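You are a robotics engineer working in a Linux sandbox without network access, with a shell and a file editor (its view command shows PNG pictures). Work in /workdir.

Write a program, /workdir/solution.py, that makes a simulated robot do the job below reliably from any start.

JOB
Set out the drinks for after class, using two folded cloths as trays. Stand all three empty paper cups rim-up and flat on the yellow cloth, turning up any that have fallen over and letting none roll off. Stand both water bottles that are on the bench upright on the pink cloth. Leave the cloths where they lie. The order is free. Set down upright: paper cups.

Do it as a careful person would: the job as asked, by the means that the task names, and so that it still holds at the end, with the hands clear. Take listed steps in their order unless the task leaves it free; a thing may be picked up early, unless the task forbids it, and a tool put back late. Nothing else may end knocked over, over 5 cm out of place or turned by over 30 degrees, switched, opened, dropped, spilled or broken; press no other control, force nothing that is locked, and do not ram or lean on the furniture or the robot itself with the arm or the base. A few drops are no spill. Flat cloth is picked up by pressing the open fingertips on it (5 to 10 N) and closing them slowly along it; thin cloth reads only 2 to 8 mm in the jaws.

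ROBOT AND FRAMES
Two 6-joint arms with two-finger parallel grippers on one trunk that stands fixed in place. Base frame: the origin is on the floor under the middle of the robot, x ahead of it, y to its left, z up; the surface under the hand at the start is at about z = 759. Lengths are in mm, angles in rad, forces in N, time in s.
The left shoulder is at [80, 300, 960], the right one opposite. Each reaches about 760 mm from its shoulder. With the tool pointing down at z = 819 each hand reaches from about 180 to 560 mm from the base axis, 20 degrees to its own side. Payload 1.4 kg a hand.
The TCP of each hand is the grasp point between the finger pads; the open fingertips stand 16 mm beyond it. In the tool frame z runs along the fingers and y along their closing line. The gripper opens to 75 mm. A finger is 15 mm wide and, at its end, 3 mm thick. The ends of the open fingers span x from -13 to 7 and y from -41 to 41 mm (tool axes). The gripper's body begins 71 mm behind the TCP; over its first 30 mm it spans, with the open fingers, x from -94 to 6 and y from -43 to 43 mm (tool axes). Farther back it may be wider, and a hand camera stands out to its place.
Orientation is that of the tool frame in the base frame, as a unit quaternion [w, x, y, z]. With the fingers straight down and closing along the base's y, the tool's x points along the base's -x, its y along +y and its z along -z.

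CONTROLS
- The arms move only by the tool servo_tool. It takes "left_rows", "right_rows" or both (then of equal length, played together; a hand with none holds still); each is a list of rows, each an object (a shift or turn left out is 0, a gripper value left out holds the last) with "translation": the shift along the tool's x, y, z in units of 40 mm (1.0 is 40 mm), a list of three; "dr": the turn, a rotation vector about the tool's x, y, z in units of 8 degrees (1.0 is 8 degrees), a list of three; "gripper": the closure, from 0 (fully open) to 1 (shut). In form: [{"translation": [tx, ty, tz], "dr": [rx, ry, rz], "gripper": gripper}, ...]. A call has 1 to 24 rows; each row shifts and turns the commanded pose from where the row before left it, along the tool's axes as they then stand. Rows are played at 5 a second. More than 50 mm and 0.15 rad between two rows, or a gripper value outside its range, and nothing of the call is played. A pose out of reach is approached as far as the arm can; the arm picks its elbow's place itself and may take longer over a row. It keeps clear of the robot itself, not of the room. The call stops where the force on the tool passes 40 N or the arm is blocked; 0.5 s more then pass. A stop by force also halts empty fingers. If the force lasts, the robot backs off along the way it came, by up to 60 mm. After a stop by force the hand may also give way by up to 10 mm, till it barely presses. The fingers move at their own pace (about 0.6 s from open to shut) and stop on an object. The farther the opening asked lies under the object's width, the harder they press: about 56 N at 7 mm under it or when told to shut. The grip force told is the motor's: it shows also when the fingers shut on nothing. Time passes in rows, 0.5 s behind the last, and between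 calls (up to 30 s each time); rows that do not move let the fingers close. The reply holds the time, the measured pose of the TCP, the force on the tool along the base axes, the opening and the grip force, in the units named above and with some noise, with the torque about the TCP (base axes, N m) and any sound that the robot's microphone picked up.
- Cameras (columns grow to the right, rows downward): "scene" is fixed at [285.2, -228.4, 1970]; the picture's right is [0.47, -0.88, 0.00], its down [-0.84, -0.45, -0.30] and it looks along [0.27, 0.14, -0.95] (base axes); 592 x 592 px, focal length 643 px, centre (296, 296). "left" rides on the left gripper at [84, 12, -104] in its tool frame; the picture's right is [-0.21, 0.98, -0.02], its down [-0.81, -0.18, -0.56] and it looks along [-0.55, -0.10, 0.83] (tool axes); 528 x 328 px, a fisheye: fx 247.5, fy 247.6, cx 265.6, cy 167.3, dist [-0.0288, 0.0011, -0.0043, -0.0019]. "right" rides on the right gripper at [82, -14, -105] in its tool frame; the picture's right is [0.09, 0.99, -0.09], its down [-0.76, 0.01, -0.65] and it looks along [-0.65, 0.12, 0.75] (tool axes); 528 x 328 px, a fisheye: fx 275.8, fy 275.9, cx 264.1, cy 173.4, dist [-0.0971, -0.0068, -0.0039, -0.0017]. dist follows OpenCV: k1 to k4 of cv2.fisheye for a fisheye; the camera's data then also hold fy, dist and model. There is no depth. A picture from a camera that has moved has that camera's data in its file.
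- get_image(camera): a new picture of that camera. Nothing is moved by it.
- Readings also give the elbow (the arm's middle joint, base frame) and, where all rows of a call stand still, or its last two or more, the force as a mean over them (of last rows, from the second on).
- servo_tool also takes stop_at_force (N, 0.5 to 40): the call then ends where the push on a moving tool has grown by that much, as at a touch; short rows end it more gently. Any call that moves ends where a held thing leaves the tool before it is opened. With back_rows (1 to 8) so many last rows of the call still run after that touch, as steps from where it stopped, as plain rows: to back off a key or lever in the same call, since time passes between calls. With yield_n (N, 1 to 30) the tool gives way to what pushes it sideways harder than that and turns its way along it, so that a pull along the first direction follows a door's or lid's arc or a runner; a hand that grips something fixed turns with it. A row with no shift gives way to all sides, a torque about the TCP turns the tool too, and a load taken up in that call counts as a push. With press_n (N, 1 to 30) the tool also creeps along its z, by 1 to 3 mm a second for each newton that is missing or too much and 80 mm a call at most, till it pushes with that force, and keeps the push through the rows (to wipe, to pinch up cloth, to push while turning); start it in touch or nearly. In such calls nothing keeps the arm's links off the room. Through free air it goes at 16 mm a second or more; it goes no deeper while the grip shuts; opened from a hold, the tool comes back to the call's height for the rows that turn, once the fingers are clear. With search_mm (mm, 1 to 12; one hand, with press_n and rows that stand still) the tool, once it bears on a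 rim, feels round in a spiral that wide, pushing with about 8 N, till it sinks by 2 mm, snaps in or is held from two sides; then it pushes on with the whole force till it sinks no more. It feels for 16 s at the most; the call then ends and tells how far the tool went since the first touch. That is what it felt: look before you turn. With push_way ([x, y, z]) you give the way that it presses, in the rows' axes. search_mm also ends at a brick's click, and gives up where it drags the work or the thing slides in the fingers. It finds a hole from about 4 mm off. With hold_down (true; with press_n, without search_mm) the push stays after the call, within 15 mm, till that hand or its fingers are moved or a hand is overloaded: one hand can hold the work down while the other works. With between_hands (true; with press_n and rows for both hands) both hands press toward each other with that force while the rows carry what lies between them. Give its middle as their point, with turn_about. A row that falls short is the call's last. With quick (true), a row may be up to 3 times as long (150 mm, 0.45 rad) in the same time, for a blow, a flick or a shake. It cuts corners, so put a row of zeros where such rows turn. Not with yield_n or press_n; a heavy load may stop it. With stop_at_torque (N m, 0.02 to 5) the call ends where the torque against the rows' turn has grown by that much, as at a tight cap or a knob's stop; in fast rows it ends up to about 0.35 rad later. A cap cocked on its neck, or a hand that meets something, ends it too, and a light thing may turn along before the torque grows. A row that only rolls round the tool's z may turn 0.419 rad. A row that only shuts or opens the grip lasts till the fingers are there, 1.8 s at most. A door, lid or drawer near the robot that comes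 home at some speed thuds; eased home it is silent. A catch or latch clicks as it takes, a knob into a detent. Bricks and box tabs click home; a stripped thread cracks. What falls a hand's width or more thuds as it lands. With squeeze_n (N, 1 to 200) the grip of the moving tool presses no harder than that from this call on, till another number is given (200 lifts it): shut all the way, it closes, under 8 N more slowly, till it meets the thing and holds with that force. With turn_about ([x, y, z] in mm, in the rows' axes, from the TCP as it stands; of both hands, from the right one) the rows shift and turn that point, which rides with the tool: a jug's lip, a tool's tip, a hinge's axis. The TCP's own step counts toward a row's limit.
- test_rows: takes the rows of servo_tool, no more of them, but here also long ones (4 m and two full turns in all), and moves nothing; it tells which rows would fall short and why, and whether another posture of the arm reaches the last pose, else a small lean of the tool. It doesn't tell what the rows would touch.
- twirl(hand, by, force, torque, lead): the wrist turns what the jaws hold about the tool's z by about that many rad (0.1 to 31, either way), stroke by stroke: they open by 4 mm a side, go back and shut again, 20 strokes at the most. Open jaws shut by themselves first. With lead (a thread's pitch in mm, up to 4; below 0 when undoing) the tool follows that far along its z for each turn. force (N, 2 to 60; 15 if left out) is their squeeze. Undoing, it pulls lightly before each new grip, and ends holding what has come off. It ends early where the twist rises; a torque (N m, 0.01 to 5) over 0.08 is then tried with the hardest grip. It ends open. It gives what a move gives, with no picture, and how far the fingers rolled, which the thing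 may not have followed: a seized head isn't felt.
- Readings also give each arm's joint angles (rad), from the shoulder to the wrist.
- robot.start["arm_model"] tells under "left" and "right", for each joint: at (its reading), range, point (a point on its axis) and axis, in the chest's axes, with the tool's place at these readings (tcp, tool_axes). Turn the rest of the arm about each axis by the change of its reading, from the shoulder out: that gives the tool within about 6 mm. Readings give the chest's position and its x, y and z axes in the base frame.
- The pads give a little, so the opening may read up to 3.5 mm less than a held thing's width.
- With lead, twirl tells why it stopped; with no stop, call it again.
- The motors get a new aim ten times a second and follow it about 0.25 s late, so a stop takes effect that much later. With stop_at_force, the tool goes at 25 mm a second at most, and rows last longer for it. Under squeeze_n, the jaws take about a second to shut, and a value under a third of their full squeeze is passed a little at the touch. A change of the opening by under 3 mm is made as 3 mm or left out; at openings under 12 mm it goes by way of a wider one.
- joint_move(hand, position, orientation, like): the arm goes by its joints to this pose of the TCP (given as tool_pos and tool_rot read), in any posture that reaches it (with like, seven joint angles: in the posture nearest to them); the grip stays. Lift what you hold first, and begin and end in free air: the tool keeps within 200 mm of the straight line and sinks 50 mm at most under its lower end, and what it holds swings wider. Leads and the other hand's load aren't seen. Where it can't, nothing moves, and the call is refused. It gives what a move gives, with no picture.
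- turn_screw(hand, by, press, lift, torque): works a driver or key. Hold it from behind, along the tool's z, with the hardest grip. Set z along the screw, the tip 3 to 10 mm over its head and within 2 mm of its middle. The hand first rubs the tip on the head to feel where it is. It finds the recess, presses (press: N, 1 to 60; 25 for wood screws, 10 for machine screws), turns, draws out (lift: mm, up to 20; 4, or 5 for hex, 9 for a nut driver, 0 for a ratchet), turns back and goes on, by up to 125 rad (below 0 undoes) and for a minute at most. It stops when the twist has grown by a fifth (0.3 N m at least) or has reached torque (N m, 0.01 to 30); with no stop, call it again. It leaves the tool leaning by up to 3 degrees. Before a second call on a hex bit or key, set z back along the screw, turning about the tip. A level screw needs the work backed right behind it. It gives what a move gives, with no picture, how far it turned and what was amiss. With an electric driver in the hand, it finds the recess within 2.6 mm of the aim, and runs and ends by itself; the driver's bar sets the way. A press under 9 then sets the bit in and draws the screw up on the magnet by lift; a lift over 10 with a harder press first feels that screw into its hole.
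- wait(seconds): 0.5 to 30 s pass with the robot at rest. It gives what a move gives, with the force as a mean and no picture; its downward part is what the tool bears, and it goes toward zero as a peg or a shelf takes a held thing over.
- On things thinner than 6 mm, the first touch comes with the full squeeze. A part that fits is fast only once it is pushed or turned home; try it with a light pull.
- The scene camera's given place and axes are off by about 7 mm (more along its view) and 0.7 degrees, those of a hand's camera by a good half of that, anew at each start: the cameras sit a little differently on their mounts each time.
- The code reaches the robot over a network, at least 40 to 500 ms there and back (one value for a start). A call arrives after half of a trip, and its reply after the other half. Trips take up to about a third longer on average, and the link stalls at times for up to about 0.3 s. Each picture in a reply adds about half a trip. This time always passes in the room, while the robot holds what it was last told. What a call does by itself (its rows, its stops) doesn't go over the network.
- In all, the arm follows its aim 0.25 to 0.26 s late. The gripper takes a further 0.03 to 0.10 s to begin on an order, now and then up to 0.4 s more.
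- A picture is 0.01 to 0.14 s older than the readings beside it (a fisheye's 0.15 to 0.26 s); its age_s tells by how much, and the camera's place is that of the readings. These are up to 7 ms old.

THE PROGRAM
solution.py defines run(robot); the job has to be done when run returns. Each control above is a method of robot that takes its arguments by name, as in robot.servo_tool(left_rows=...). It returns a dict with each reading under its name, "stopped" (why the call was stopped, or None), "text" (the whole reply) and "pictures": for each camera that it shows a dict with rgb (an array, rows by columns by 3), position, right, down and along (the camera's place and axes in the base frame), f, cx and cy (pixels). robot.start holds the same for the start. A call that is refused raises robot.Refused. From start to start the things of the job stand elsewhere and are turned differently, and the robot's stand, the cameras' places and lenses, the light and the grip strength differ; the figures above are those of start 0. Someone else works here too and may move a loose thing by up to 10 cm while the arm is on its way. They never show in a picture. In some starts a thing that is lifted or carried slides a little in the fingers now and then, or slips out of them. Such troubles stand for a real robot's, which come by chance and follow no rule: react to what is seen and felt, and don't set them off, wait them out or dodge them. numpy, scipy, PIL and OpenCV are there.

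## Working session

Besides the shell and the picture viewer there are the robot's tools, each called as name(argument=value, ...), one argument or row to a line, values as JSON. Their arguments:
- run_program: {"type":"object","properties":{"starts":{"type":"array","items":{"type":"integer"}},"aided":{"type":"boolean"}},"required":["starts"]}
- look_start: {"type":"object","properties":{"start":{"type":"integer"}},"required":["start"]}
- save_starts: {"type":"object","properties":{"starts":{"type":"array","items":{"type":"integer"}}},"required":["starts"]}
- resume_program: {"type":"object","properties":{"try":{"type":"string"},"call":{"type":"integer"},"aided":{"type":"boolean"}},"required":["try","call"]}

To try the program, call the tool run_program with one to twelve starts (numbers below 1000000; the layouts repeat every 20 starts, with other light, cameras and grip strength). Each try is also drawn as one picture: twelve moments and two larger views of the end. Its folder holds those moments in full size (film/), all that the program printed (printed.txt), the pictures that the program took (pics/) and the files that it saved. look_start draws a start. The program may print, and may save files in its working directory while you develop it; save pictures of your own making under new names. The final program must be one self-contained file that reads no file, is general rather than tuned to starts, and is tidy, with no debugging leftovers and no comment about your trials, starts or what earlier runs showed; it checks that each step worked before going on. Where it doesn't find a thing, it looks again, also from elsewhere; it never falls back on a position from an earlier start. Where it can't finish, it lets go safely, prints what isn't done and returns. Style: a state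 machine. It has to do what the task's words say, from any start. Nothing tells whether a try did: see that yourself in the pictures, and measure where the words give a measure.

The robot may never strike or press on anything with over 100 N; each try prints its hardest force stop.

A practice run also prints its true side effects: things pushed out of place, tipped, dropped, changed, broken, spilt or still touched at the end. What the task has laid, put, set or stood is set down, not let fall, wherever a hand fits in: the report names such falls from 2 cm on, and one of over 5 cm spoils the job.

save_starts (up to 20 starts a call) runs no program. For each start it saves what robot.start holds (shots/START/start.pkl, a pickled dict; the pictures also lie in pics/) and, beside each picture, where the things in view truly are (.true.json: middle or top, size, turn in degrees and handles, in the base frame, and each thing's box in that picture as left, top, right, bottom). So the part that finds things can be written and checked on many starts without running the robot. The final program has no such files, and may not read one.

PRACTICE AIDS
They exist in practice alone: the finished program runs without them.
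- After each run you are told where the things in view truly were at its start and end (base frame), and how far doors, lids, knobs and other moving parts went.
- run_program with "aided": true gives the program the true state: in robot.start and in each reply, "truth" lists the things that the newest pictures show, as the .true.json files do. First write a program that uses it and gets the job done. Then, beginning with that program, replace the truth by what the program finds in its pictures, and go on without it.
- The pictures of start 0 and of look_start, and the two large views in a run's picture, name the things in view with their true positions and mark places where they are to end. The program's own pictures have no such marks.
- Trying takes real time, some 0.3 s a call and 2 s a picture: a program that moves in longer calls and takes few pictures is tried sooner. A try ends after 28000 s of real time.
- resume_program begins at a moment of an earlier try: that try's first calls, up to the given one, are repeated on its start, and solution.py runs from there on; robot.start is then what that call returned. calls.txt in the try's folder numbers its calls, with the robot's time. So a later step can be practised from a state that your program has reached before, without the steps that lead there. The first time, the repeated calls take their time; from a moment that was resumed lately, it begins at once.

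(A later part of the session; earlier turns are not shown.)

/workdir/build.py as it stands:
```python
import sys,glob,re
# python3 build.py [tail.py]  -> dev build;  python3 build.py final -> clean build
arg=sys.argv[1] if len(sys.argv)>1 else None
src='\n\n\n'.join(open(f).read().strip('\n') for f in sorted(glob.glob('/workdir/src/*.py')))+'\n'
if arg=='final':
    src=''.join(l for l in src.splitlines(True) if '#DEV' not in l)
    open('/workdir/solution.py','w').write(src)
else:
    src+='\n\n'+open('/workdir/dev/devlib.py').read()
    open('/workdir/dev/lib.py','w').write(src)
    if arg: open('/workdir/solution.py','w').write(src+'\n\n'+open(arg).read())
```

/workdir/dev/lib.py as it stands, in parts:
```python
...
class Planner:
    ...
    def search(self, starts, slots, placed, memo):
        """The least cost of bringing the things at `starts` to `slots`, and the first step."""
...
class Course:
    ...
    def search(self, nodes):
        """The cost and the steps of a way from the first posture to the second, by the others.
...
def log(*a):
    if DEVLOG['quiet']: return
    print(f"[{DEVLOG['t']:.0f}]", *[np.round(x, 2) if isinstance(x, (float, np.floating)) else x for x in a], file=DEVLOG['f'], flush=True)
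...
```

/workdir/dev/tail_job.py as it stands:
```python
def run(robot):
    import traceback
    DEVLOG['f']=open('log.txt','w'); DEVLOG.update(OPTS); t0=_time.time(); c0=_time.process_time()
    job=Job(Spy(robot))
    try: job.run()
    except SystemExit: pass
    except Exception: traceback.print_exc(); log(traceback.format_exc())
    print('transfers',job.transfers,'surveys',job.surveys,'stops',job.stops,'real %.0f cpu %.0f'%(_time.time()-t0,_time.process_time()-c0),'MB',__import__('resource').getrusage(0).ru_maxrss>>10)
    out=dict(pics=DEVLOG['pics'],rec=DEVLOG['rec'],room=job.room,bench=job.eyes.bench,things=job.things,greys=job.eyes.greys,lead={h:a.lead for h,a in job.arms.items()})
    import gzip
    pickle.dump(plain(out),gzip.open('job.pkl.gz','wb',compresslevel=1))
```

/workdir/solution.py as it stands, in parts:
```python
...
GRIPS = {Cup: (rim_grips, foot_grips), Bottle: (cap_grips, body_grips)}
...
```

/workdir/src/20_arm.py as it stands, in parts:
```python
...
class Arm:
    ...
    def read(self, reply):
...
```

View /tmp/ends.jpg

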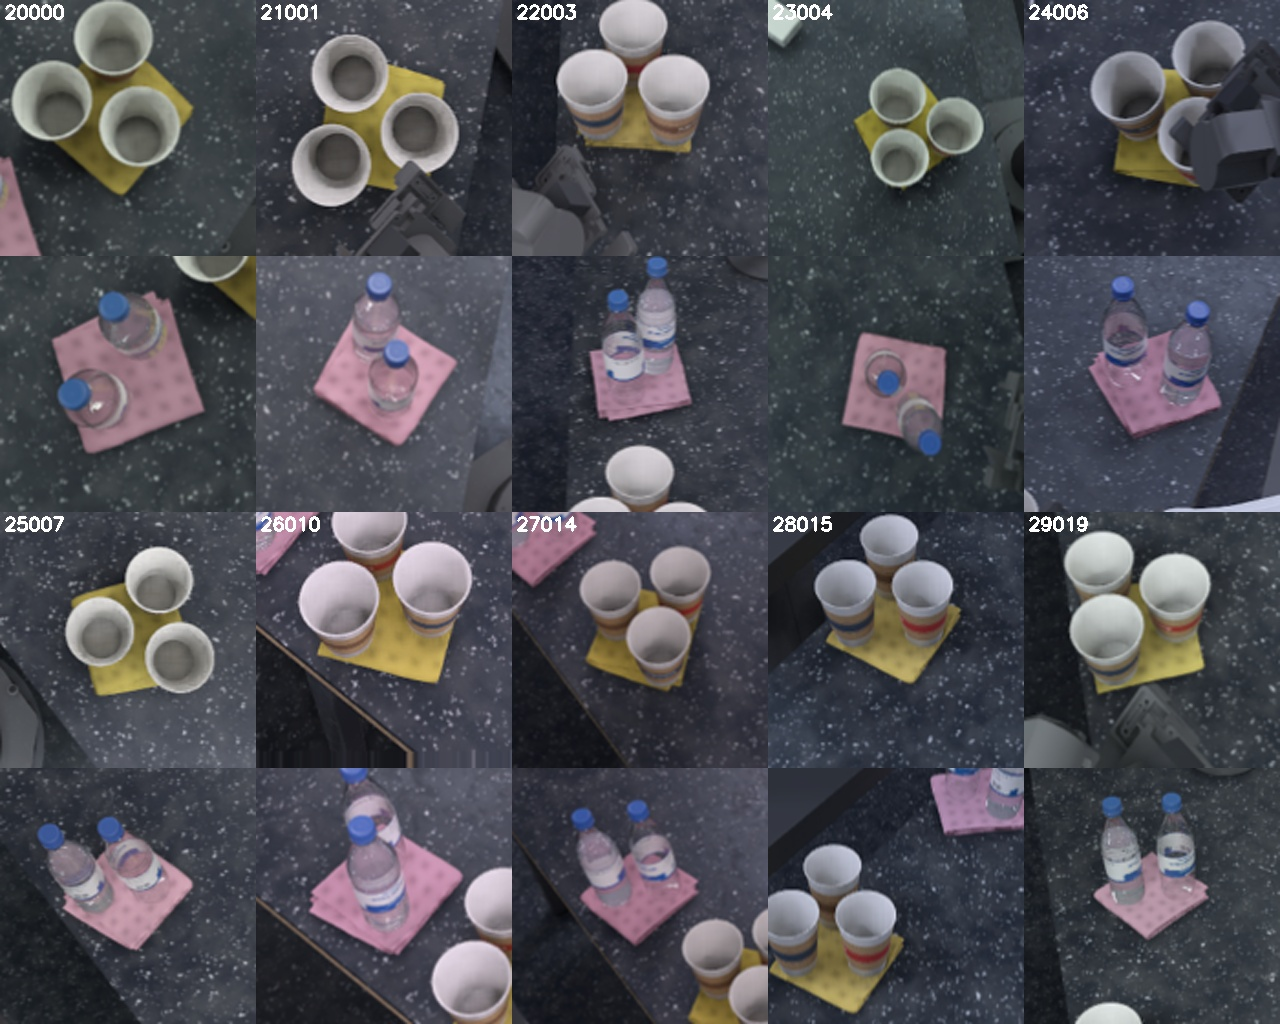

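View /tmp/slips.jpg

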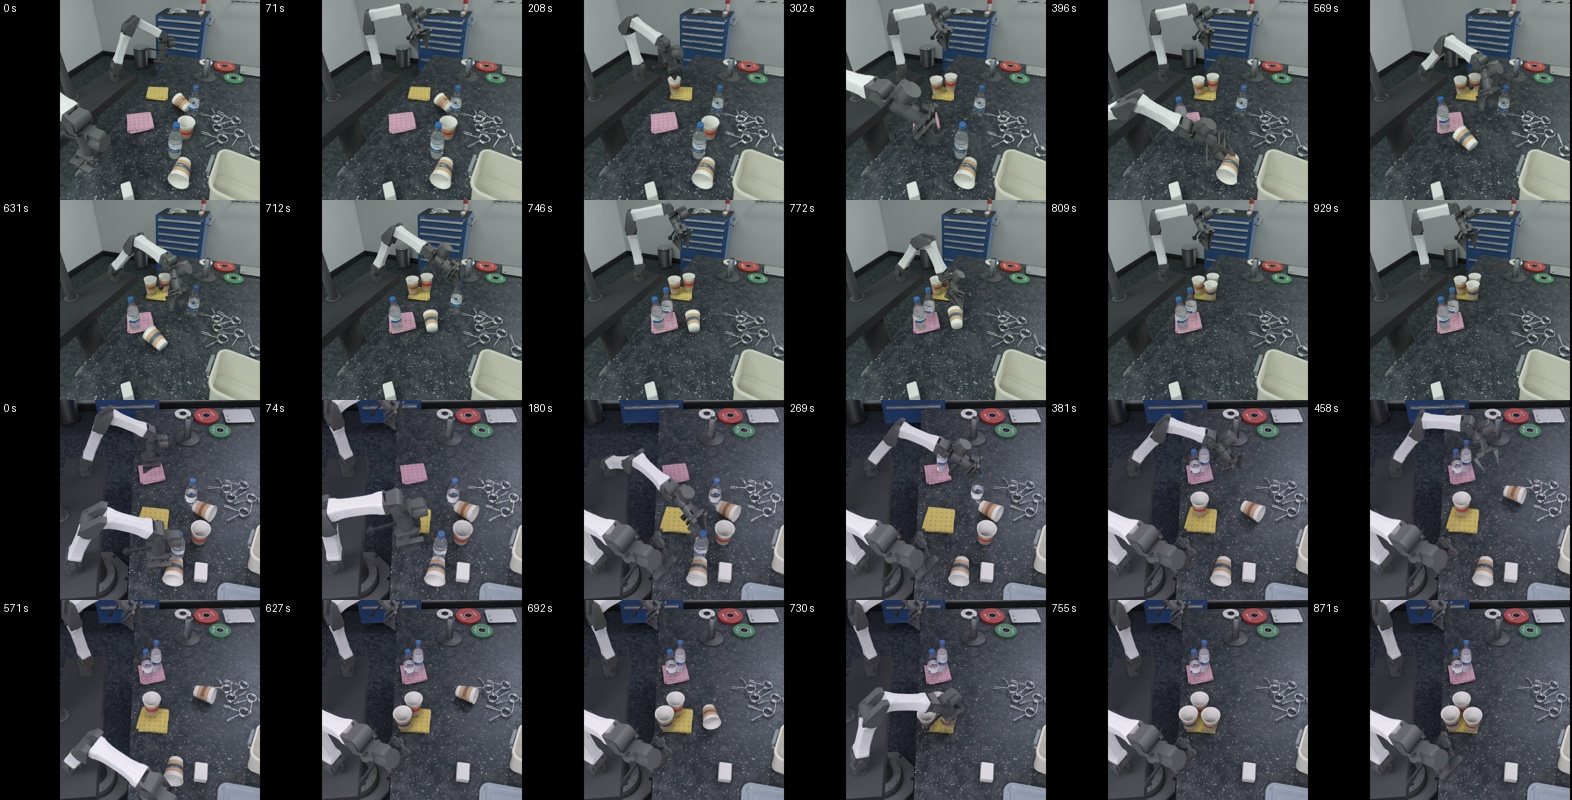

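```bash
cd /workdir; python3 - <<'EOF'
import cv2,numpy as np,glob,os
rows=[]
for d,hand,t0,t1 in(('024_start10002','right',225,300),('024_start13009','right',385,440),('025_start22003','left',385,440)):
    D='/workdir/runs/'+d
    calls=[l.split() for l in open(D+'/calls.txt') if l[0].isdigit()]
    times=[float(c[1]) for c in calls if 'get_image' in c]
    pics=sorted(glob.glob(D+'/pics/*.png'),key=lambda f:int(os.path.basename(f).split('_')[0]))[-len(times):]
    sel=[(t,f) for t,f in zip(times,pics) if t0<t<t1 and hand in f]
    print(d,[(t,os.path.basename(f)) for t,f in sel])
    r=[]
    for t,f in sel[:4]:
        im=cv2.resize(cv2.imread(f),(370,230),interpolation=cv2.INTER_AREA); cv2.putText(im,'%s %.0f'%(d[-5:],t),(4,16),0,.5,(0,255,255),1); r.append(im)
    while len(r)<4: r.append(np.zeros((230,370,3),np.uint8))
    rows.append(np.hstack(r))
cv2.imwrite('/tmp/slips2.jpg',np.vstack(rows))
EOF
for d in runs/0{16,17,18,20,21}_*; do awk -v d=$d '/TRANSFER/{g=$3" "$5; c=$NF; n[g]++} /left the tool|NOTE lost/{print d, g, c}' $d/log.txt | uniq; done; cat runs/0{16,17,18,20,21}_*/log.txt | awk '/TRANSFER/{n[$3" "$5]++} END{for(k in n)print k,n[k]}'
```

```text
024_start10002 [(229.5, '147_right.png'), (242.8, '157_right.png'), (262.1, '165_right.png'), (268.4, '170_right.png')]
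024_start13009 [(397.2, '241_right.png'), (406.9, '246_right.png'), (415.5, '251_right.png')]
025_start22003 [(387.9, '242_left.png'), (401.0, '251_left.png'), (407.3, '256_left.png'), (417.1, '261_left.png'), (439.1, '272_left.png')]
runs/018_start300 cup rim 0.01
runs/018_start300 cup rim 0.85
runs/018_start302 bottle cap 0.0
runs/018_start304 bottle cap 0.26
runs/018_start305 bottle cap 0.06
runs/018_start307 bottle cap 0.26
runs/018_start310 bottle cap 0.56
runs/018_start311 bottle cap 0.06
runs/018_start311 cup rim 0.32
runs/018_start314 bottle cap 0.06
runs/018_start317 bottle cap 0.06
runs/021_start606 cup rim 0.3
cup rim 172
bottle body 7
cup foot 31
bottle cap 134
```

View /tmp/slips2.jpg

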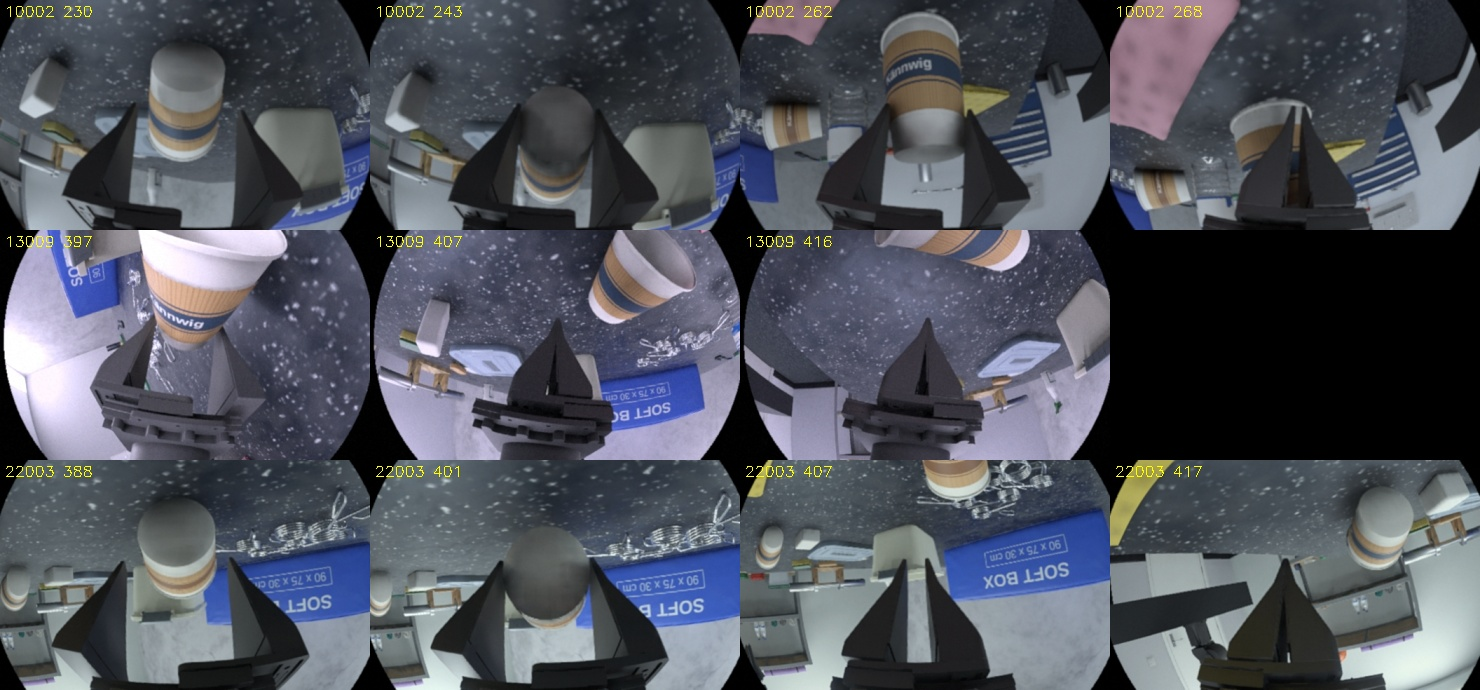

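```bash
cd /workdir; cat > dev/foot1.py <<'EOF'
import sys,glob,re
for d in sum([sorted(glob.glob('/workdir/runs/'+a)) for a in sys.argv[1:]],[]):
    t=open(d+'/log.txt').read(); sq=re.findall(r'SQUEEZE (\d+)',t)
    for part in t.split('TRANSFER')[1:]:
        head=part.split('\n')[0]
        if ' foot ' not in head: continue
        w=re.findall(r'closed ([\d.]+)',part); out=[]
        for s in re.split(r'== ',part)[1:]:
            m=re.search(r'again cup \[(.*?)\] ([\d.]+) tilt ([\d.]+) low (\S+) share (\S+) (\S+)',s)
            if m and s.startswith(('lift','carry','let_go')):
                sh=sum(float(x)**2 for x in m[1].split())**.5
                out.append('%s %.0f°/%.0fmm/%s'%(s[:2],float(m[2]),sh,m[6]))
        print(d[-12:].split('/')[-1],sq,'cost',head.split()[-1],'z',head.split('z in thing')[1].split(']')[0].replace('  ',' '),'w',w,*out,'LOST' if 'NOTE lost' in part else '')
EOF
python3 dev/foot1.py '016*' '017*' '018*' '020*' '021*'; head -30 dev/tail_grip.py | cut -c1-160
```

```text
016_start0 [] cost 0.5 z  [0.93 0.  0.37 w ['59.9'] li 3°/4mm/0.65 ca 2°/4mm/0.63 le 3°/7mm/0.75 
016_start102 [] cost 0.5 z  [0.93 0.  0.37 w ['55.0'] li 1°/3mm/0.65 ca 2°/4mm/0.71 le 3°/4mm/0.9 
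016_start102 [] cost 0.5 z  [0.74 0.  0.67 w ['55.2'] li 1°/3mm/0.6 ca 2°/1mm/0.55 le 1°/5mm/0.84 
016_start104 [] cost 0.5 z  [0.85 0.  0.53 w ['60.9'] li 4°/4mm/0.68 ca 9°/6mm/0.6 le 1°/6mm/0.79 
016_start105 [] cost 0.5 z  [0.74 0.  0.67 w ['55.0'] li 1°/4mm/0.63 ca 2°/3mm/0.7 le 1°/2mm/0.75 
016_start106 [] cost 0.5 z  [-0.97 0.  0.22 w ['0.0'] 
016_start112 [] cost 0.5 z  [0.74 0.  0.67 w ['52.2'] li 1°/4mm/0.65 ca 1°/6mm/0.51 le 1°/8mm/0.84 
016_start112 [] cost 0.5 z  [0.85 0.  0.53 w ['49.6'] li 6°/5mm/0.57 ca 3°/5mm/0.47 le 1°/2mm/0.78 
016_start116 [] cost 0.5 z  [0.85 0.  0.53 w ['54.7'] li 7°/4mm/0.58 ca 3°/5mm/0.51 le 1°/3mm/0.74 
016_start118 [] cost 2.4 z  [0.74 0.  0.67 w ['56.4'] li 1°/3mm/0.71 ca 4°/2mm/0.6 le 1°/2mm/0.83 
016_start118 [] cost 0.5 z  [-1.  0.  -0.03 w ['59.2'] li 1°/2mm/0.66 ca 2°/4mm/0.63 le 3°/5mm/0.89 
016_start9 [] cost 2.4 z  [1.  0.  0.03 w ['55.1'] li 4°/2mm/0.65 ca 2°/3mm/0.57 le 2°/7mm/0.87 
017_start203 [] cost 0.5 z  [0.74 0.  0.67 w ['61.2'] li 1°/3mm/0.7 ca 1°/7mm/0.54 le 1°/3mm/0.82 
017_start208 [] cost 1.2 z  [0.74 0.  0.67 w ['51.9'] li 1°/4mm/0.47 ca 2°/6mm/0.61 le 1°/8mm/0.75 
017_start215 [] cost 0.5 z  [0.98 0.  0.21 w ['53.6'] li 3°/4mm/0.61 ca 3°/3mm/0.7 le 1°/3mm/0.84 
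018_start302 [] cost 0.6 z  [0.85 0.  0.53 w ['55.0'] li 6°/2mm/0.58 ca 7°/7mm/0.56 le 2°/7mm/0.83 
018_start302 [] cost 0.6 z  [0.85 0.  0.53 w ['55.4'] li 0°/2mm/0.68 ca 4°/6mm/0.62 le 0°/4mm/0.85 
018_start304 [] cost 0.6 z  [0.85 0.  0.53 w ['61.0'] li 2°/3mm/0.67 ca 3°/3mm/0.6 le 3°/7mm/0.82 
018_start305 [] cost 0.6 z  [0.85 0.  0.53 w ['52.6'] li 14°/12mm/0.66 ca 9°/9mm/0.48 le 2°/4mm/0.83 
20_start2416 [] cost 0.5 z  [0.85 0.  0.53 w ['54.3'] li 7°/4mm/0.53 ca 2°/5mm/0.4 le 2°/6mm/0.68 
020_start418 [] cost 2.4 z  [0.74 0.  0.67 w ['55.4'] li 1°/6mm/0.72 ca 17°/21mm/0.71 le 5°/21mm/0.77 
020_start418 [] cost 0.5 z  [-0.85 0.  -0.53 w ['57.3'] li 1°/4mm/0.53 ca 4°/5mm/0.62 le 2°/8mm/0.88 
20_start4412 [] cost 0.5 z  [0.74 0.  0.67 w ['51.7'] li 1°/6mm/0.65 ca 2°/4mm/0.66 le 1°/3mm/0.74 
20_start4412 [] cost 0.5 z  [0.74 0.  0.67 w ['52.4'] li 4°/3mm/0.61 ca 2°/2mm/0.5 le 2°/4mm/0.7 
20_start7408 [] cost 0.5 z  [0.74 0.  0.67 w ['54.4'] li 1°/3mm/0.55 ca 3°/5mm/0.59 le 0°/3mm/0.75 
20_start8402 [] cost 0.5 z  [0.93 0.  0.37 w ['54.9'] li 2°/4mm/0.63 ca 3°/2mm/0.55 le 1°/6mm/0.91 
20_start8402 [] cost 0.5 z  [0.85 0.  0.53 w ['53.7'] li 1°/5mm/0.62 ca 1°/5mm/0.55 le 1°/6mm/0.83 
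20_start9405 [] cost 0.5 z  [0.74 0.  0.67 w ['54.1'] li 16°/12mm/0.65 ca 41°/29mm/0.61 le 2°/16mm/0.77 
021_start563 [] cost 0.5 z  [0.74 0.  0.67 w ['61.8'] li 1°/3mm/0.69 ca 1°/3mm/0.57 le 1°/4mm/0.81 
021_start584 [] cost 0.5 z  [-0.97 0.  0.22 w ['61.7'] li 3°/2mm/0.69 ca 1°/2mm/0.56 le 2°/5mm/0.82 
021_start695 [] cost 0.5 z  [0.98 0.  0.21 w ['53.2'] li 2°/2mm/0.55 ca 2°/2mm/0.66 le 1°/3mm/0.83 
POSES=[[-0.03, 0.22, 1.33, 1.45, 0.03, 0.0],[0.51, 0.33, 1.45, 1.45, -0.74, -0.9],[0.44, 0.12, 1.75, 1.08, -0.72, -1.9],[0.29, 0.88, 0.64, 1.37, -0.8, -1.9],
[-0.16, 0.67, 0.99, 0.89, -0.54, -1.9],[-0.28, 0.38, 1.43, 1.07, -0.71, -1.9],[-0.59, 0.43, 1.03, 1.45, 0.07, 0.0],[-0.8, 0.62, 0.97, 1.45, 0.7, 1.0],
[-0.42, 0.61, 1.11, 0.8, 0.51, 1.9],[0.21, 0.61, 0.77, 1.45, -0.11, 1.5],[0.25, 0.0, 1.54, 1.45, -0.1, 1.0]]
def TR(y,p,r=0): return turn(2,y*DEG)@turn(1,(90+p)*DEG)@turn(2,r*DEG)
def gq():
    qr=ik('right',np.array([490,-80,1100.]),TR(70,5))
    L=[]
    for y,p,rs in((0,0,(-110,-90,-70,-45,-20,0,20,45,70,90,110)),(0,70,(110,90,60,30,0,-30,-60,-90,-110)),(-55,10,(-90,0,90)),(35,0,(90,0,-90))):
        for r in rs:
            R=TR(y,p,r); L.append(ik('left',np.array([540,140,1170.])+R@[44,0,60],R))
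    return qr,L
def run(robot):
    DEVLOG['f']=open('log.txt','w')
    arms={h:Arm(robot,h) for h in HANDS}; P=[]
    def keep(c,pic,tag,truth): P.append(dict(cam=c,tag=tag,pic=pic,state={h:(a.q.copy(),a.play.copy(),a.width,a.load) for h,a in arms.items()},truth=truth))
    def shot(c,tag):
        r=robot.wait(seconds=0.5)
        for a in arms.values(): a.read(r)
        r=robot.get_image(camera=c); keep(c,r['pictures'][c],tag,r.get('truth'))
    for h,a in arms.items():
        p,R=fk(h,a.q); a.follow([ik(h,p+[-15,0,100],R),mirrored(h,POSES[-1])]); a.anchor()
    for h,a in arms.items():
        for i,q in enumerate(POSES):
            q=mirrored(h,q); mid=(a.q+q)/2; mid[1]-=0.08
            a.follow([mid,q],36)
            shot(h,i)
    qr,L=gq(); l,r=arms['left'],arms['right']
    r.follow([qr]); l.follow([[1.3,0,1.54,1.45,0,0]]); shot('right','bg'); l.follow([POSES[-1]])
    for q in L: l.follow([q]); shot('right','grip')
    for w in (30,0):
```

```bash
cd /workdir && cat > dev/tail_squeeze.py <<'EOF'
_run, _foot = run, foot_grips
def run(robot):
    sq = (14, 14, 20, 20, 45)[int(np.asarray(robot.start['pictures']['scene']['rgb'], int).sum()) % 5]
    def grips(cup):
        log('SQUEEZE', sq); return [g._replace(squeeze=sq) for g in _foot(cup)]
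    GRIPS[Cup] = (rim_grips, grips); print('SQUEEZE', sq)
    _run(robot)
EOF
cat dev/tail_job.py dev/tail_squeeze.py > /tmp/tail.py; python3 build.py /tmp/tail.py; echo "OPTS=dict(snap=0,limit=18,stock=1)" >> solution.py
```

```text
(no output)
```

run_program(
  starts=[9405,10002,13009,22003,418,4412,2416,305],
  aided=true,
)

```text
start 9405: the program ran to its end; ended at 629 s after 426 calls; force stops 0; side effects: none; picture: runs/026_start9405/film.png
truly, at the start (base frame, mm): paper cup middle [696.0, -5.0, 790.0], turned -9.0 degrees; folded cleaning cloth middle [335.0, -134.0, 763.0]; paper cup middle [454.0, -131.0, 806.0], turned -129.0 degrees; paper cup middle [639.0, -152.0, 806.0], turned -147.0 degrees; water bottle middle [588.0, 17.0, 860.0], turned -73.0 degrees; folded cleaning cloth middle [407.0, 342.0, 763.0]; water bottle middle [501.0, -204.0, 860.0], turned -126.0 degrees; lid middle [501.0, -204.0, 963.0], turned -126.0 degrees; chalk block middle [548.0, -444.0, 796.0], turned -9.0 degrees; lid middle [588.0, 17.0, 963.0], turned -73.0 degrees; cream box front latch middle [803.0, -257.0, 905.0], turned to 30.0 degrees (shut 0.0, open 100.0); sponge middle [537.0, -685.0, 769.0]; silver collar handle middle [781.0, 144.0, 776.0], turned to -0.0 degrees (shut 0.0, open 42.0); spring collar middle [778.0, 165.0, 770.0], turned 137.0 degrees
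truly, at the end (base frame, mm): paper cup middle [307.0, -74.0, 819.0], turned -74.0 degrees; folded cleaning cloth middle [335.0, -134.0, 761.0]; paper cup middle [275.0, -174.0, 819.0], turned -87.0 degrees; paper cup middle [376.0, -155.0, 822.0], turned -108.0 degrees; water bottle middle [452.0, 356.0, 872.0], turned -37.0 degrees; folded cleaning cloth middle [408.0, 342.0, 761.0]; water bottle middle [363.0, 324.0, 868.0], turned -58.0 degrees; lid middle [359.0, 325.0, 971.0], turned -58.0 degrees; lid middle [454.0, 357.0, 975.0], turned -37.0 degrees; chalk block middle [548.0, -444.0, 796.0], turned -9.0 degrees
truly, parts that move: cream box front latch turns from 0 (shut) to 100 (open) degrees: 30 at the start, 30 to 30 on the way, 30 at the end; silver collar handle turns from 0 (shut) to 42 (open) degrees: -0 at the start, -0 to -0 on the way, -0 at the end; silver collar handle turns from 0 (shut) to 42 (open) degrees: -0 at the start, -0 to -0 on the way, -0 at the end; silver collar handle turns from 0 (shut) to 42 (open) degrees: -0 at the start, -0 to -0 on the way, -0 at the end; silver collar handle turns from 0 (shut) to 42 (open) degrees: -0 at the start, -0 to -0 on the way, -0 at the end; silver collar handle turns from 0 (shut) to 42 (open) degrees: 0 at the start, 0 to 0 on the way, 0 at the end; grey lid handle slides from 0 (shut) to 12 (open) mm: -0 at the start, -0 to -0 on the way, -0 at the end; silver collar handle turns from 0 (shut) to 42 (open) degrees: -0 at the start, -0 to -0 on the way, -0 at the end
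SQUEEZE 14
Done: 3 of 3 cups stand on the yellow cloth.
Done: 2 of 2 bottles stand on the pink cloth.
END [('b', 0.6, 16), ('c', 1.3, 0), ('b', 2.4, 15), ('c', 0.9, 8), ('c', 2.0, 5)]
transfers 7 surveys 2 stops 0 real 1010 cpu 128 MB 286

start 10002: the program ran to its end; ended at 720 s after 430 calls; force stops 0; side effects: none; picture: runs/026_start10002/film.png
truly, at the start (base frame, mm): paper cup middle [675.0, 181.0, 793.0], turned 8.0 degrees; folded cleaning cloth middle [438.0, 408.0, 765.0]; paper cup middle [614.0, -279.0, 793.0], turned 48.0 degrees; paper cup middle [602.0, -5.0, 813.0], turned -2.0 degrees; water bottle middle [562.0, 224.0, 862.0], turned 84.0 degrees; folded cleaning cloth middle [444.0, 2.0, 765.0]; water bottle middle [504.0, -176.0, 862.0], turned 46.0 degrees; chalk block middle [479.0, -420.0, 786.0], turned 5.0 degrees; lid middle [504.0, -176.0, 966.0], turned 46.0 degrees; lid middle [562.0, 224.0, 966.0], turned 84.0 degrees; cream box front latch middle [755.0, -149.0, 908.0], turned to 30.0 degrees (shut 0.0, open 100.0); grey lid handle middle [761.0, -483.0, 773.0], slid to -0.0 (shut 0.0, open 12.0); box lid middle [761.0, -483.0, 767.0], turned -40.0 degrees; silver collar handle middle [801.0, 167.0, 779.0], turned to -0.0 degrees (shut 0.0, open 42.0); spring collar middle [799.0, 188.0, 773.0], turned 132.0 degrees
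truly, at the end (base frame, mm): paper cup middle [504.0, 393.0, 830.0], turned 67.0 degrees; folded cleaning cloth middle [438.0, 408.0, 764.0]; paper cup middle [441.0, 479.0, 828.0], turned -120.0 degrees; paper cup middle [401.0, 380.0, 828.0], turned 57.0 degrees; water bottle middle [462.0, 42.0, 874.0], turned 58.0 degrees; folded cleaning cloth middle [444.0, 1.0, 764.0]; water bottle middle [423.0, -43.0, 871.0], turned 67.0 degrees; chalk block middle [479.0, -420.0, 786.0], turned 5.0 degrees; lid middle [421.0, -46.0, 974.0], turned 67.0 degrees; lid middle [462.0, 45.0, 978.0], turned 58.0 degrees
truly, parts that move: cream box front latch turns from 0 (shut) to 100 (open) degrees: 30 at the start, 30 to 30 on the way, 30 at the end; grey lid handle slides from 0 (shut) to 12 (open) mm: -0 at the start, -0 to -0 on the way, -0 at the end; silver collar handle turns from 0 (shut) to 42 (open) degrees: -0 at the start, -0 to -0 on the way, -0 at the end; silver collar handle turns from 0 (shut) to 42 (open) degrees: -0 at the start, -0 to -0 on the way, -0 at the end; silver collar handle turns from 0 (shut) to 42 (open) degrees: -0 at the start, -0 to -0 on the way, -0 at the end; silver collar handle turns from 0 (shut) to 42 (open) degrees: -0 at the start, -0 to -0 on the way, -0 at the end; silver collar handle turns from 0 (shut) to 42 (open) degrees: 0 at the start, 0 to 0 on the way, 0 at the end
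SQUEEZE 14
Done: 3 of 3 cups stand on the yellow cloth.
Done: 2 of 2 bottles stand on the pink cloth.
END [('b', 2.3, 14), ('c', 1.0, 6), ('b', 1.8, 18), ('c', 1.0, -1), ('c', 0.7, 2)]
transfers 7 surveys 2 stops 0 real 1072 cpu 122 MB 282

start 13009: the program ran to its end; ended at 3153 s after 1714 calls; force stops 0; side effects: cup broken; picture: runs/026_start13009/film.png
truly, at the start (base frame, mm): paper cup middle [566.0, 345.0, 791.0], turned 54.0 degrees; folded cleaning cloth middle [345.0, 411.0, 763.0]; paper cup middle [743.0, -114.0, 792.0], turned -168.0 degrees; paper cup middle [672.0, 120.0, 810.0], turned -128.0 degrees; water bottle middle [651.0, 309.0, 860.0], turned 16.0 degrees; folded cleaning cloth middle [392.0, 94.0, 763.0]; water bottle middle [670.0, -20.0, 860.0], turned -7.0 degrees; chalk block middle [591.0, -309.0, 796.0], turned -42.0 degrees; sponge middle [674.0, -506.0, 770.0]; lid middle [670.0, -20.0, 963.0], turned -7.0 degrees; plate post middle [591.0, 810.0, 838.0], turned -132.0 degrees
truly, at the end (base frame, mm): paper cup middle [303.0, 390.0, 824.0], turned -6.0 degrees; folded cleaning cloth middle [345.0, 411.0, 762.0]; paper cup middle [585.0, 1.0, 781.0], turned 38.0 degrees; paper cup middle [370.0, 475.0, 824.0], turned -117.0 degrees; water bottle middle [397.0, 135.0, 872.0], turned -10.0 degrees; folded cleaning cloth middle [392.0, 94.0, 762.0]; water bottle middle [387.0, 42.0, 868.0], turned 26.0 degrees; lid middle [398.0, 135.0, 975.0], turned -10.0 degrees; chalk block middle [591.0, -309.0, 796.0], turned -42.0 degrees; lid middle [387.0, 37.0, 971.0], turned 26.0 degrees
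truly, parts that move: silver collar handle turns from 0 (shut) to 42 (open) degrees: -0 at the start, -0 to -0 on the way, -0 at the end; silver collar handle turns from 0 (shut) to 42 (open) degrees: -0 at the start, -0 to -0 on the way, -0 at the end; silver collar handle turns from 0 (shut) to 42 (open) degrees: -0 at the start, -0 to -0 on the way, -0 at the end; silver collar handle turns from 0 (shut) to 42 (open) degrees: 0 at the start, 0 to 0 on the way, 0 at the end; cream box front latch turns from 0 (shut) to 100 (open) degrees: 30 at the start, 30 to 30 on the way, 30 at the end; silver collar handle turns from 0 (shut) to 42 (open) degrees: -0 at the start, -0 to -0 on the way, -0 at the end; grey lid handle slides from 0 (shut) to 12 (open) mm: -0 at the start, -0 to -0 on the way, -0 at the end; silver collar handle turns from 0 (shut) to 42 (open) degrees: -0 at the start, -0 to -0 on the way, -0 at the end
SQUEEZE 45
The step 'carry' broke off: stopped in row 12 (right hand): the held thing left the tool; the commanded pose is now the measured one
The step 'survey' broke off: Singular matrix
The step 'survey' broke off: Singular matrix
The step 'survey' broke off: Singular matrix
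The step 'survey' broke off: Singular matrix
The step 'survey' broke off: Singular matrix
The step 'survey' broke off: Singular matrix
The step 'survey' broke off: Singular matrix
The step 'survey' broke off: Singular matrix
The step 'survey' broke off: Singular matrix
The step 'survey' broke off: Singular matrix
The step 'survey' broke off: Singular matrix
The step 'survey' broke off: Singular matrix
NOT done: 2 of 3 cups stand on the yellow cloth.
Done: 2 of 2 bottles stand on the pink cloth.
END [('c', 0.8, 4), ('c', 1.7, 0), ('b', 2.9, 16), ('c', 85.9, -147), ('b', 0.6, 19)]
transfers 12 surveys 21 stops 13 real 2969 cpu 180 MB 288

start 22003: the program ran to its end; ended at 1109 s after 634 calls; force stops 0; side effects: cup broken; picture: runs/026_start22003/film.png
truly, at the start (base frame, mm): 
truly, at the end (base frame, mm): 
truly, parts that move: silver collar handle turns from 0 (shut) to 42 (open) degrees: -0 at the start, -0 to -0 on the way, -0 at the end; silver collar handle turns from 0 (shut) to 42 (open) degrees: -0 at the start, -0 to -0 on the way, -0 at the end; silver collar handle turns from 0 (shut) to 42 (open) degrees: -0 at the start, -0 to -0 on the way, -0 at the end; silver collar handle turns from 0 (shut) to 42 (open) degrees: 0 at the start, 0 to 0 on the way, 0 at the end; cream box front latch turns from 0 (shut) to 100 (open) degrees: 30 at the start, 30 to 30 on the way, 30 at the end; silver collar handle turns from 0 (shut) to 42 (open) degrees: -0 at the start, -0 to -0 on the way, -0 at the end
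SQUEEZE 45
Done: 3 of 3 cups stand on the yellow cloth.
Done: 2 of 2 bottles stand on the pink cloth.
END [('b', 1.9, 14), ('b', 1.2, 19), ('c', 0.3, -3), ('c', 1.4, -5), ('c', 0.7, -2)]
transfers 8 surveys 5 stops 0 real 1392 cpu 129 MB 289

start 418: the program ran to its end; ended at 850 s after 531 calls; force stops 0; side effects: cup broken; picture: runs/026_start418/film.png
truly, at the start (base frame, mm): paper cup middle [817.0, 92.0, 799.0], turned -71.0 degrees; folded cleaning cloth middle [562.0, 232.0, 771.0]; paper cup middle [453.0, -370.0, 799.0], turned -46.0 degrees; paper cup middle [613.0, -186.0, 821.0], turned 67.0 degrees; water bottle middle [731.0, 53.0, 868.0], turned -109.0 degrees; folded cleaning cloth middle [378.0, -39.0, 771.0]; water bottle middle [553.0, -256.0, 868.0], turned -34.0 degrees; chalk block middle [340.0, -355.0, 804.0], turned -22.0 degrees; lid middle [553.0, -256.0, 971.0], turned -34.0 degrees; storage box middle [656.0, -432.0, 840.0], turned 72.0 degrees; cream box front latch middle [704.0, -283.0, 913.0], turned to 30.0 degrees (shut 0.0, open 100.0); grey lid handle middle [382.0, -628.0, 778.0], slid to -0.0 (shut 0.0, open 12.0); box lid middle [382.0, -628.0, 772.0], turned -80.0 degrees; cream box rear latch middle [606.0, -589.0, 903.0], turned to 80.0 degrees (shut 0.0, open 100.0); silver collar handle middle [754.0, -196.0, 773.0], turned to -0.0 degrees (shut 0.0, open 42.0); spring collar middle [747.0, -175.0, 770.0], turned 143.0 degrees
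truly, at the end (base frame, mm): paper cup middle [611.0, 233.0, 836.0], turned -98.0 degrees; folded cleaning cloth middle [562.0, 232.0, 769.0]; paper cup middle [510.0, 272.0, 837.0], turned 175.0 degrees; paper cup middle [527.0, 168.0, 837.0], turned 148.0 degrees; water bottle middle [360.0, 2.0, 880.0], turned -164.0 degrees; folded cleaning cloth middle [378.0, -39.0, 769.0]; water bottle middle [390.0, -85.0, 876.0], turned 30.0 degrees; chalk block middle [340.0, -355.0, 804.0], turned -22.0 degrees; lid middle [390.0, -90.0, 979.0], turned 30.0 degrees; cream box rear latch middle [606.0, -589.0, 903.0], turned to 80.0 degrees (shut 0.0, open 100.0); grey lid handle middle [382.0, -628.0, 778.0], slid to -0.0 (shut 0.0, open 12.0); box lid middle [382.0, -628.0, 772.0], turned -80.0 degrees; storage box middle [656.0, -432.0, 840.0], turned 72.0 degrees; cream box front latch middle [704.0, -283.0, 913.0], turned to 30.0 degrees (shut 0.0, open 100.0); lid middle [357.0, 3.0, 984.0], turned -164.0 degrees; sponge middle [126.0, -560.0, 777.0]
truly, parts that move: cream box front latch turns from 0 (shut) to 100 (open) degrees: 30 at the start, 30 to 30 on the way, 30 at the end; grey lid handle slides from 0 (shut) to 12 (open) mm: -0 at the start, -0 to -0 on the way, -0 at the end; cream box rear latch turns from 0 (shut) to 100 (open) degrees: 80 at the start, 80 to 80 on the way, 80 at the end; silver collar handle turns from 0 (shut) to 42 (open) degrees: -0 at the start, -0 to -0 on the way, -0 at the end; silver collar handle turns from 0 (shut) to 42 (open) degrees: -0 at the start, -0 to -0 on the way, -0 at the end; silver collar handle turns from 0 (shut) to 42 (open) degrees: -0 at the start, -0 to -0 on the way, -0 at the end; silver collar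 handle turns from 0 (shut) to 42 (open) degrees: -0.1 at the start, -0.1 to -0.1 on the way, -0.1 at the end; silver collar handle turns from 0 (shut) to 42 (open) degrees: 0 at the start, 0 to 0 on the way, 0 at the end
SQUEEZE 20
The step 'carry' broke off: stopped in row 13 (left hand): the held thing left the tool; the commanded pose is now the measured one
Done: 3 of 3 cups stand on the yellow cloth.
Done: 2 of 2 bottles stand on the pink cloth.
END [('b', 1.5, 14), ('c', 2.5, 2), ('c', 1.7, 4), ('b', 2.5, 18), ('c', 1.9, 1)]
transfers 8 surveys 3 stops 1 real 1137 cpu 113 MB 288

start 4412: the program ran to its end; ended at 726 s after 467 calls; force stops 0; side effects: none; picture: runs/026_start4412/film.png
truly, at the start (base frame, mm): 
truly, at the end (base frame, mm): 
truly, parts that move: cream box front latch turns from 0 (shut) to 100 (open) degrees: 30 at the start, 30 to 30 on the way, 30 at the end; silver collar handle turns from 0 (shut) to 42 (open) degrees: -0 at the start, -0 to -0 on the way, -0 at the end; silver collar handle turns from 0 (shut) to 42 (open) degrees: -0 at the start, -0 to -0 on the way, -0 at the end; silver collar handle turns from 0 (shut) to 42 (open) degrees: -0 at the start, -0 to -0 on the way, -0 at the end; silver collar handle turns from 0 (shut) to 42 (open) degrees: 0 at the start, 0 to 0 on the way, 0 at the end
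SQUEEZE 14
Done: 3 of 3 cups stand on the yellow cloth.
Done: 2 of 2 bottles stand on the pink cloth.
END [('c', 0.9, 8), ('b', 0.5, 17), ('b', 2.8, 19), ('c', 2.2, 7), ('c', 1.9, 1)]
transfers 8 surveys 2 stops 0 real 1089 cpu 123 MB 288

start 2416: the program ran to its end; ended at 596 s after 386 calls; force stops 0; side effects: none; picture: runs/026_start2416/film.png
truly, at the start (base frame, mm): paper cup middle [550.0, 122.0, 802.0], turned -13.0 degrees; folded cleaning cloth middle [409.0, -89.0, 772.0]; paper cup middle [697.0, -377.0, 802.0], turned -108.0 degrees; paper cup middle [623.0, -37.0, 817.0], turned -52.0 degrees; water bottle middle [639.0, 140.0, 869.0], turned -11.0 degrees; folded cleaning cloth middle [402.0, 215.0, 772.0]; water bottle middle [617.0, -283.0, 869.0], turned 121.0 degrees; lid middle [617.0, -283.0, 973.0], turned 121.0 degrees; chalk block middle [588.0, -494.0, 783.0], turned 16.0 degrees; lid middle [639.0, 140.0, 973.0], turned -11.0 degrees
truly, at the end (base frame, mm): paper cup middle [347.0, -55.0, 832.0], turned -61.0 degrees; folded cleaning cloth middle [410.0, -88.0, 771.0]; paper cup middle [453.0, -32.0, 831.0], turned 28.0 degrees; paper cup middle [426.0, -132.0, 832.0], turned -67.0 degrees; water bottle middle [369.0, 246.0, 881.0], turned -9.0 degrees; folded cleaning cloth middle [402.0, 215.0, 771.0]; water bottle middle [442.0, 192.0, 878.0], turned -152.0 degrees; lid middle [369.0, 245.0, 985.0], turned -9.0 degrees; lid middle [445.0, 190.0, 981.0], turned -152.0 degrees; chalk block middle [588.0, -494.0, 783.0], turned 16.0 degrees
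truly, parts that move: silver collar handle turns from 0 (shut) to 42 (open) degrees: -0 at the start, -0 to -0 on the way, -0 at the end; silver collar handle turns from 0 (shut) to 42 (open) degrees: -0 at the start, -0 to -0 on the way, -0 at the end; silver collar handle turns from 0 (shut) to 42 (open) degrees: -0 at the start, -0 to -0 on the way, -0 at the end; silver collar handle turns from 0 (shut) to 42 (open) degrees: -0 at the start, -0 to -0 on the way, -0 at the end; cream box front latch turns from 0 (shut) to 100 (open) degrees: 30 at the start, 30 to 30 on the way, 30 at the end; silver collar handle turns from 0 (shut) to 42 (open) degrees: 0 at the start, 0 to 0 on the way, 0 at the end; grey lid handle slides from 0 (shut) to 12 (open) mm: -0 at the start, -0 to -0 on the way, -0 at the end; silver collar handle turns from 0 (shut) to 42 (open) degrees: -0 at the start, -0 to -0 on the way, -0 at the end
SQUEEZE 14
Done: 3 of 3 cups stand on the yellow cloth.
Done: 2 of 2 bottles stand on the pink cloth.
END [('b', 0.3, 15), ('c', 1.6, 1), ('b', 2.0, 14), ('c', 1.4, -2), ('c', 2.2, 5)]
transfers 6 surveys 2 stops 0 real 865 cpu 102 MB 283

start 305: the program ran to its end; ended at 1035 s after 605 calls; force stops 0; side effects: cup broken; picture: runs/026_start305/film.png
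truly, at the start (base frame, mm): paper cup middle [696.0, -5.0, 790.0], turned -9.0 degrees; folded cleaning cloth middle [335.0, -134.0, 763.0]; paper cup middle [454.0, -131.0, 806.0], turned -129.0 degrees; paper cup middle [639.0, -152.0, 806.0], turned -147.0 degrees; water bottle middle [588.0, 17.0, 860.0], turned -73.0 degrees; folded cleaning cloth middle [407.0, 342.0, 763.0]; water bottle middle [501.0, -204.0, 860.0], turned -126.0 degrees; lid middle [501.0, -204.0, 963.0], turned -126.0 degrees; chalk block middle [548.0, -444.0, 796.0], turned -9.0 degrees; lid middle [588.0, 17.0, 963.0], turned -73.0 degrees; cream box front latch middle [803.0, -257.0, 905.0], turned to 30.0 degrees (shut 0.0, open 100.0); sponge middle [537.0, -685.0, 769.0]; silver collar handle middle [781.0, 144.0, 776.0], turned to -0.0 degrees (shut 0.0, open 42.0); spring collar middle [778.0, 165.0, 770.0], turned 137.0 degrees
truly, at the end (base frame, mm): paper cup middle [307.0, -74.0, 819.0], turned -148.0 degrees; folded cleaning cloth middle [335.0, -134.0, 761.0]; paper cup middle [275.0, -176.0, 820.0], turned -88.0 degrees; paper cup middle [378.0, -155.0, 820.0], turned -112.0 degrees; water bottle middle [455.0, 359.0, 871.0], turned -38.0 degrees; folded cleaning cloth middle [408.0, 342.0, 761.0]; water bottle middle [365.0, 323.0, 868.0], turned -39.0 degrees; lid middle [362.0, 323.0, 971.0], turned -39.0 degrees; lid middle [459.0, 359.0, 974.0], turned -38.0 degrees; chalk block middle [548.0, -444.0, 796.0], turned -9.0 degrees
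truly, parts that move: cream box front latch turns from 0 (shut) to 100 (open) degrees: 30 at the start, 30 to 30 on the way, 30 at the end; silver collar handle turns from 0 (shut) to 42 (open) degrees: -0 at the start, -0 to -0 on the way, -0 at the end; silver collar handle turns from 0 (shut) to 42 (open) degrees: -0 at the start, -0 to -0 on the way, -0 at the end; silver collar handle turns from 0 (shut) to 42 (open) degrees: -0 at the start, -0 to -0 on the way, -0 at the end; silver collar handle turns from 0 (shut) to 42 (open) degrees: -0 at the start, -0 to -0 on the way, -0 at the end; silver collar handle turns from 0 (shut) to 42 (open) degrees: 0 at the start, 0 to 0 on the way, 0 at the end; grey lid handle slides from 0 (shut) to 12 (open) mm: -0 at the start, -0 to -0 on the way, -0 at the end; silver collar handle turns from 0 (shut) to 42 (open) degrees: -0 at the start, -0 to -0 on the way, -0 at the end
SQUEEZE 20
Done: 3 of 3 cups stand on the yellow cloth.
Done: 2 of 2 bottles stand on the pink cloth.
END [('b', 2.0, 15), ('c', 0.9, -1), ('b', 1.9, 17), ('c', 0.9, 4), ('c', 2.3, 3)]
transfers 8 surveys 4 stops 0 real 1419 cpu 148 MB 291
```

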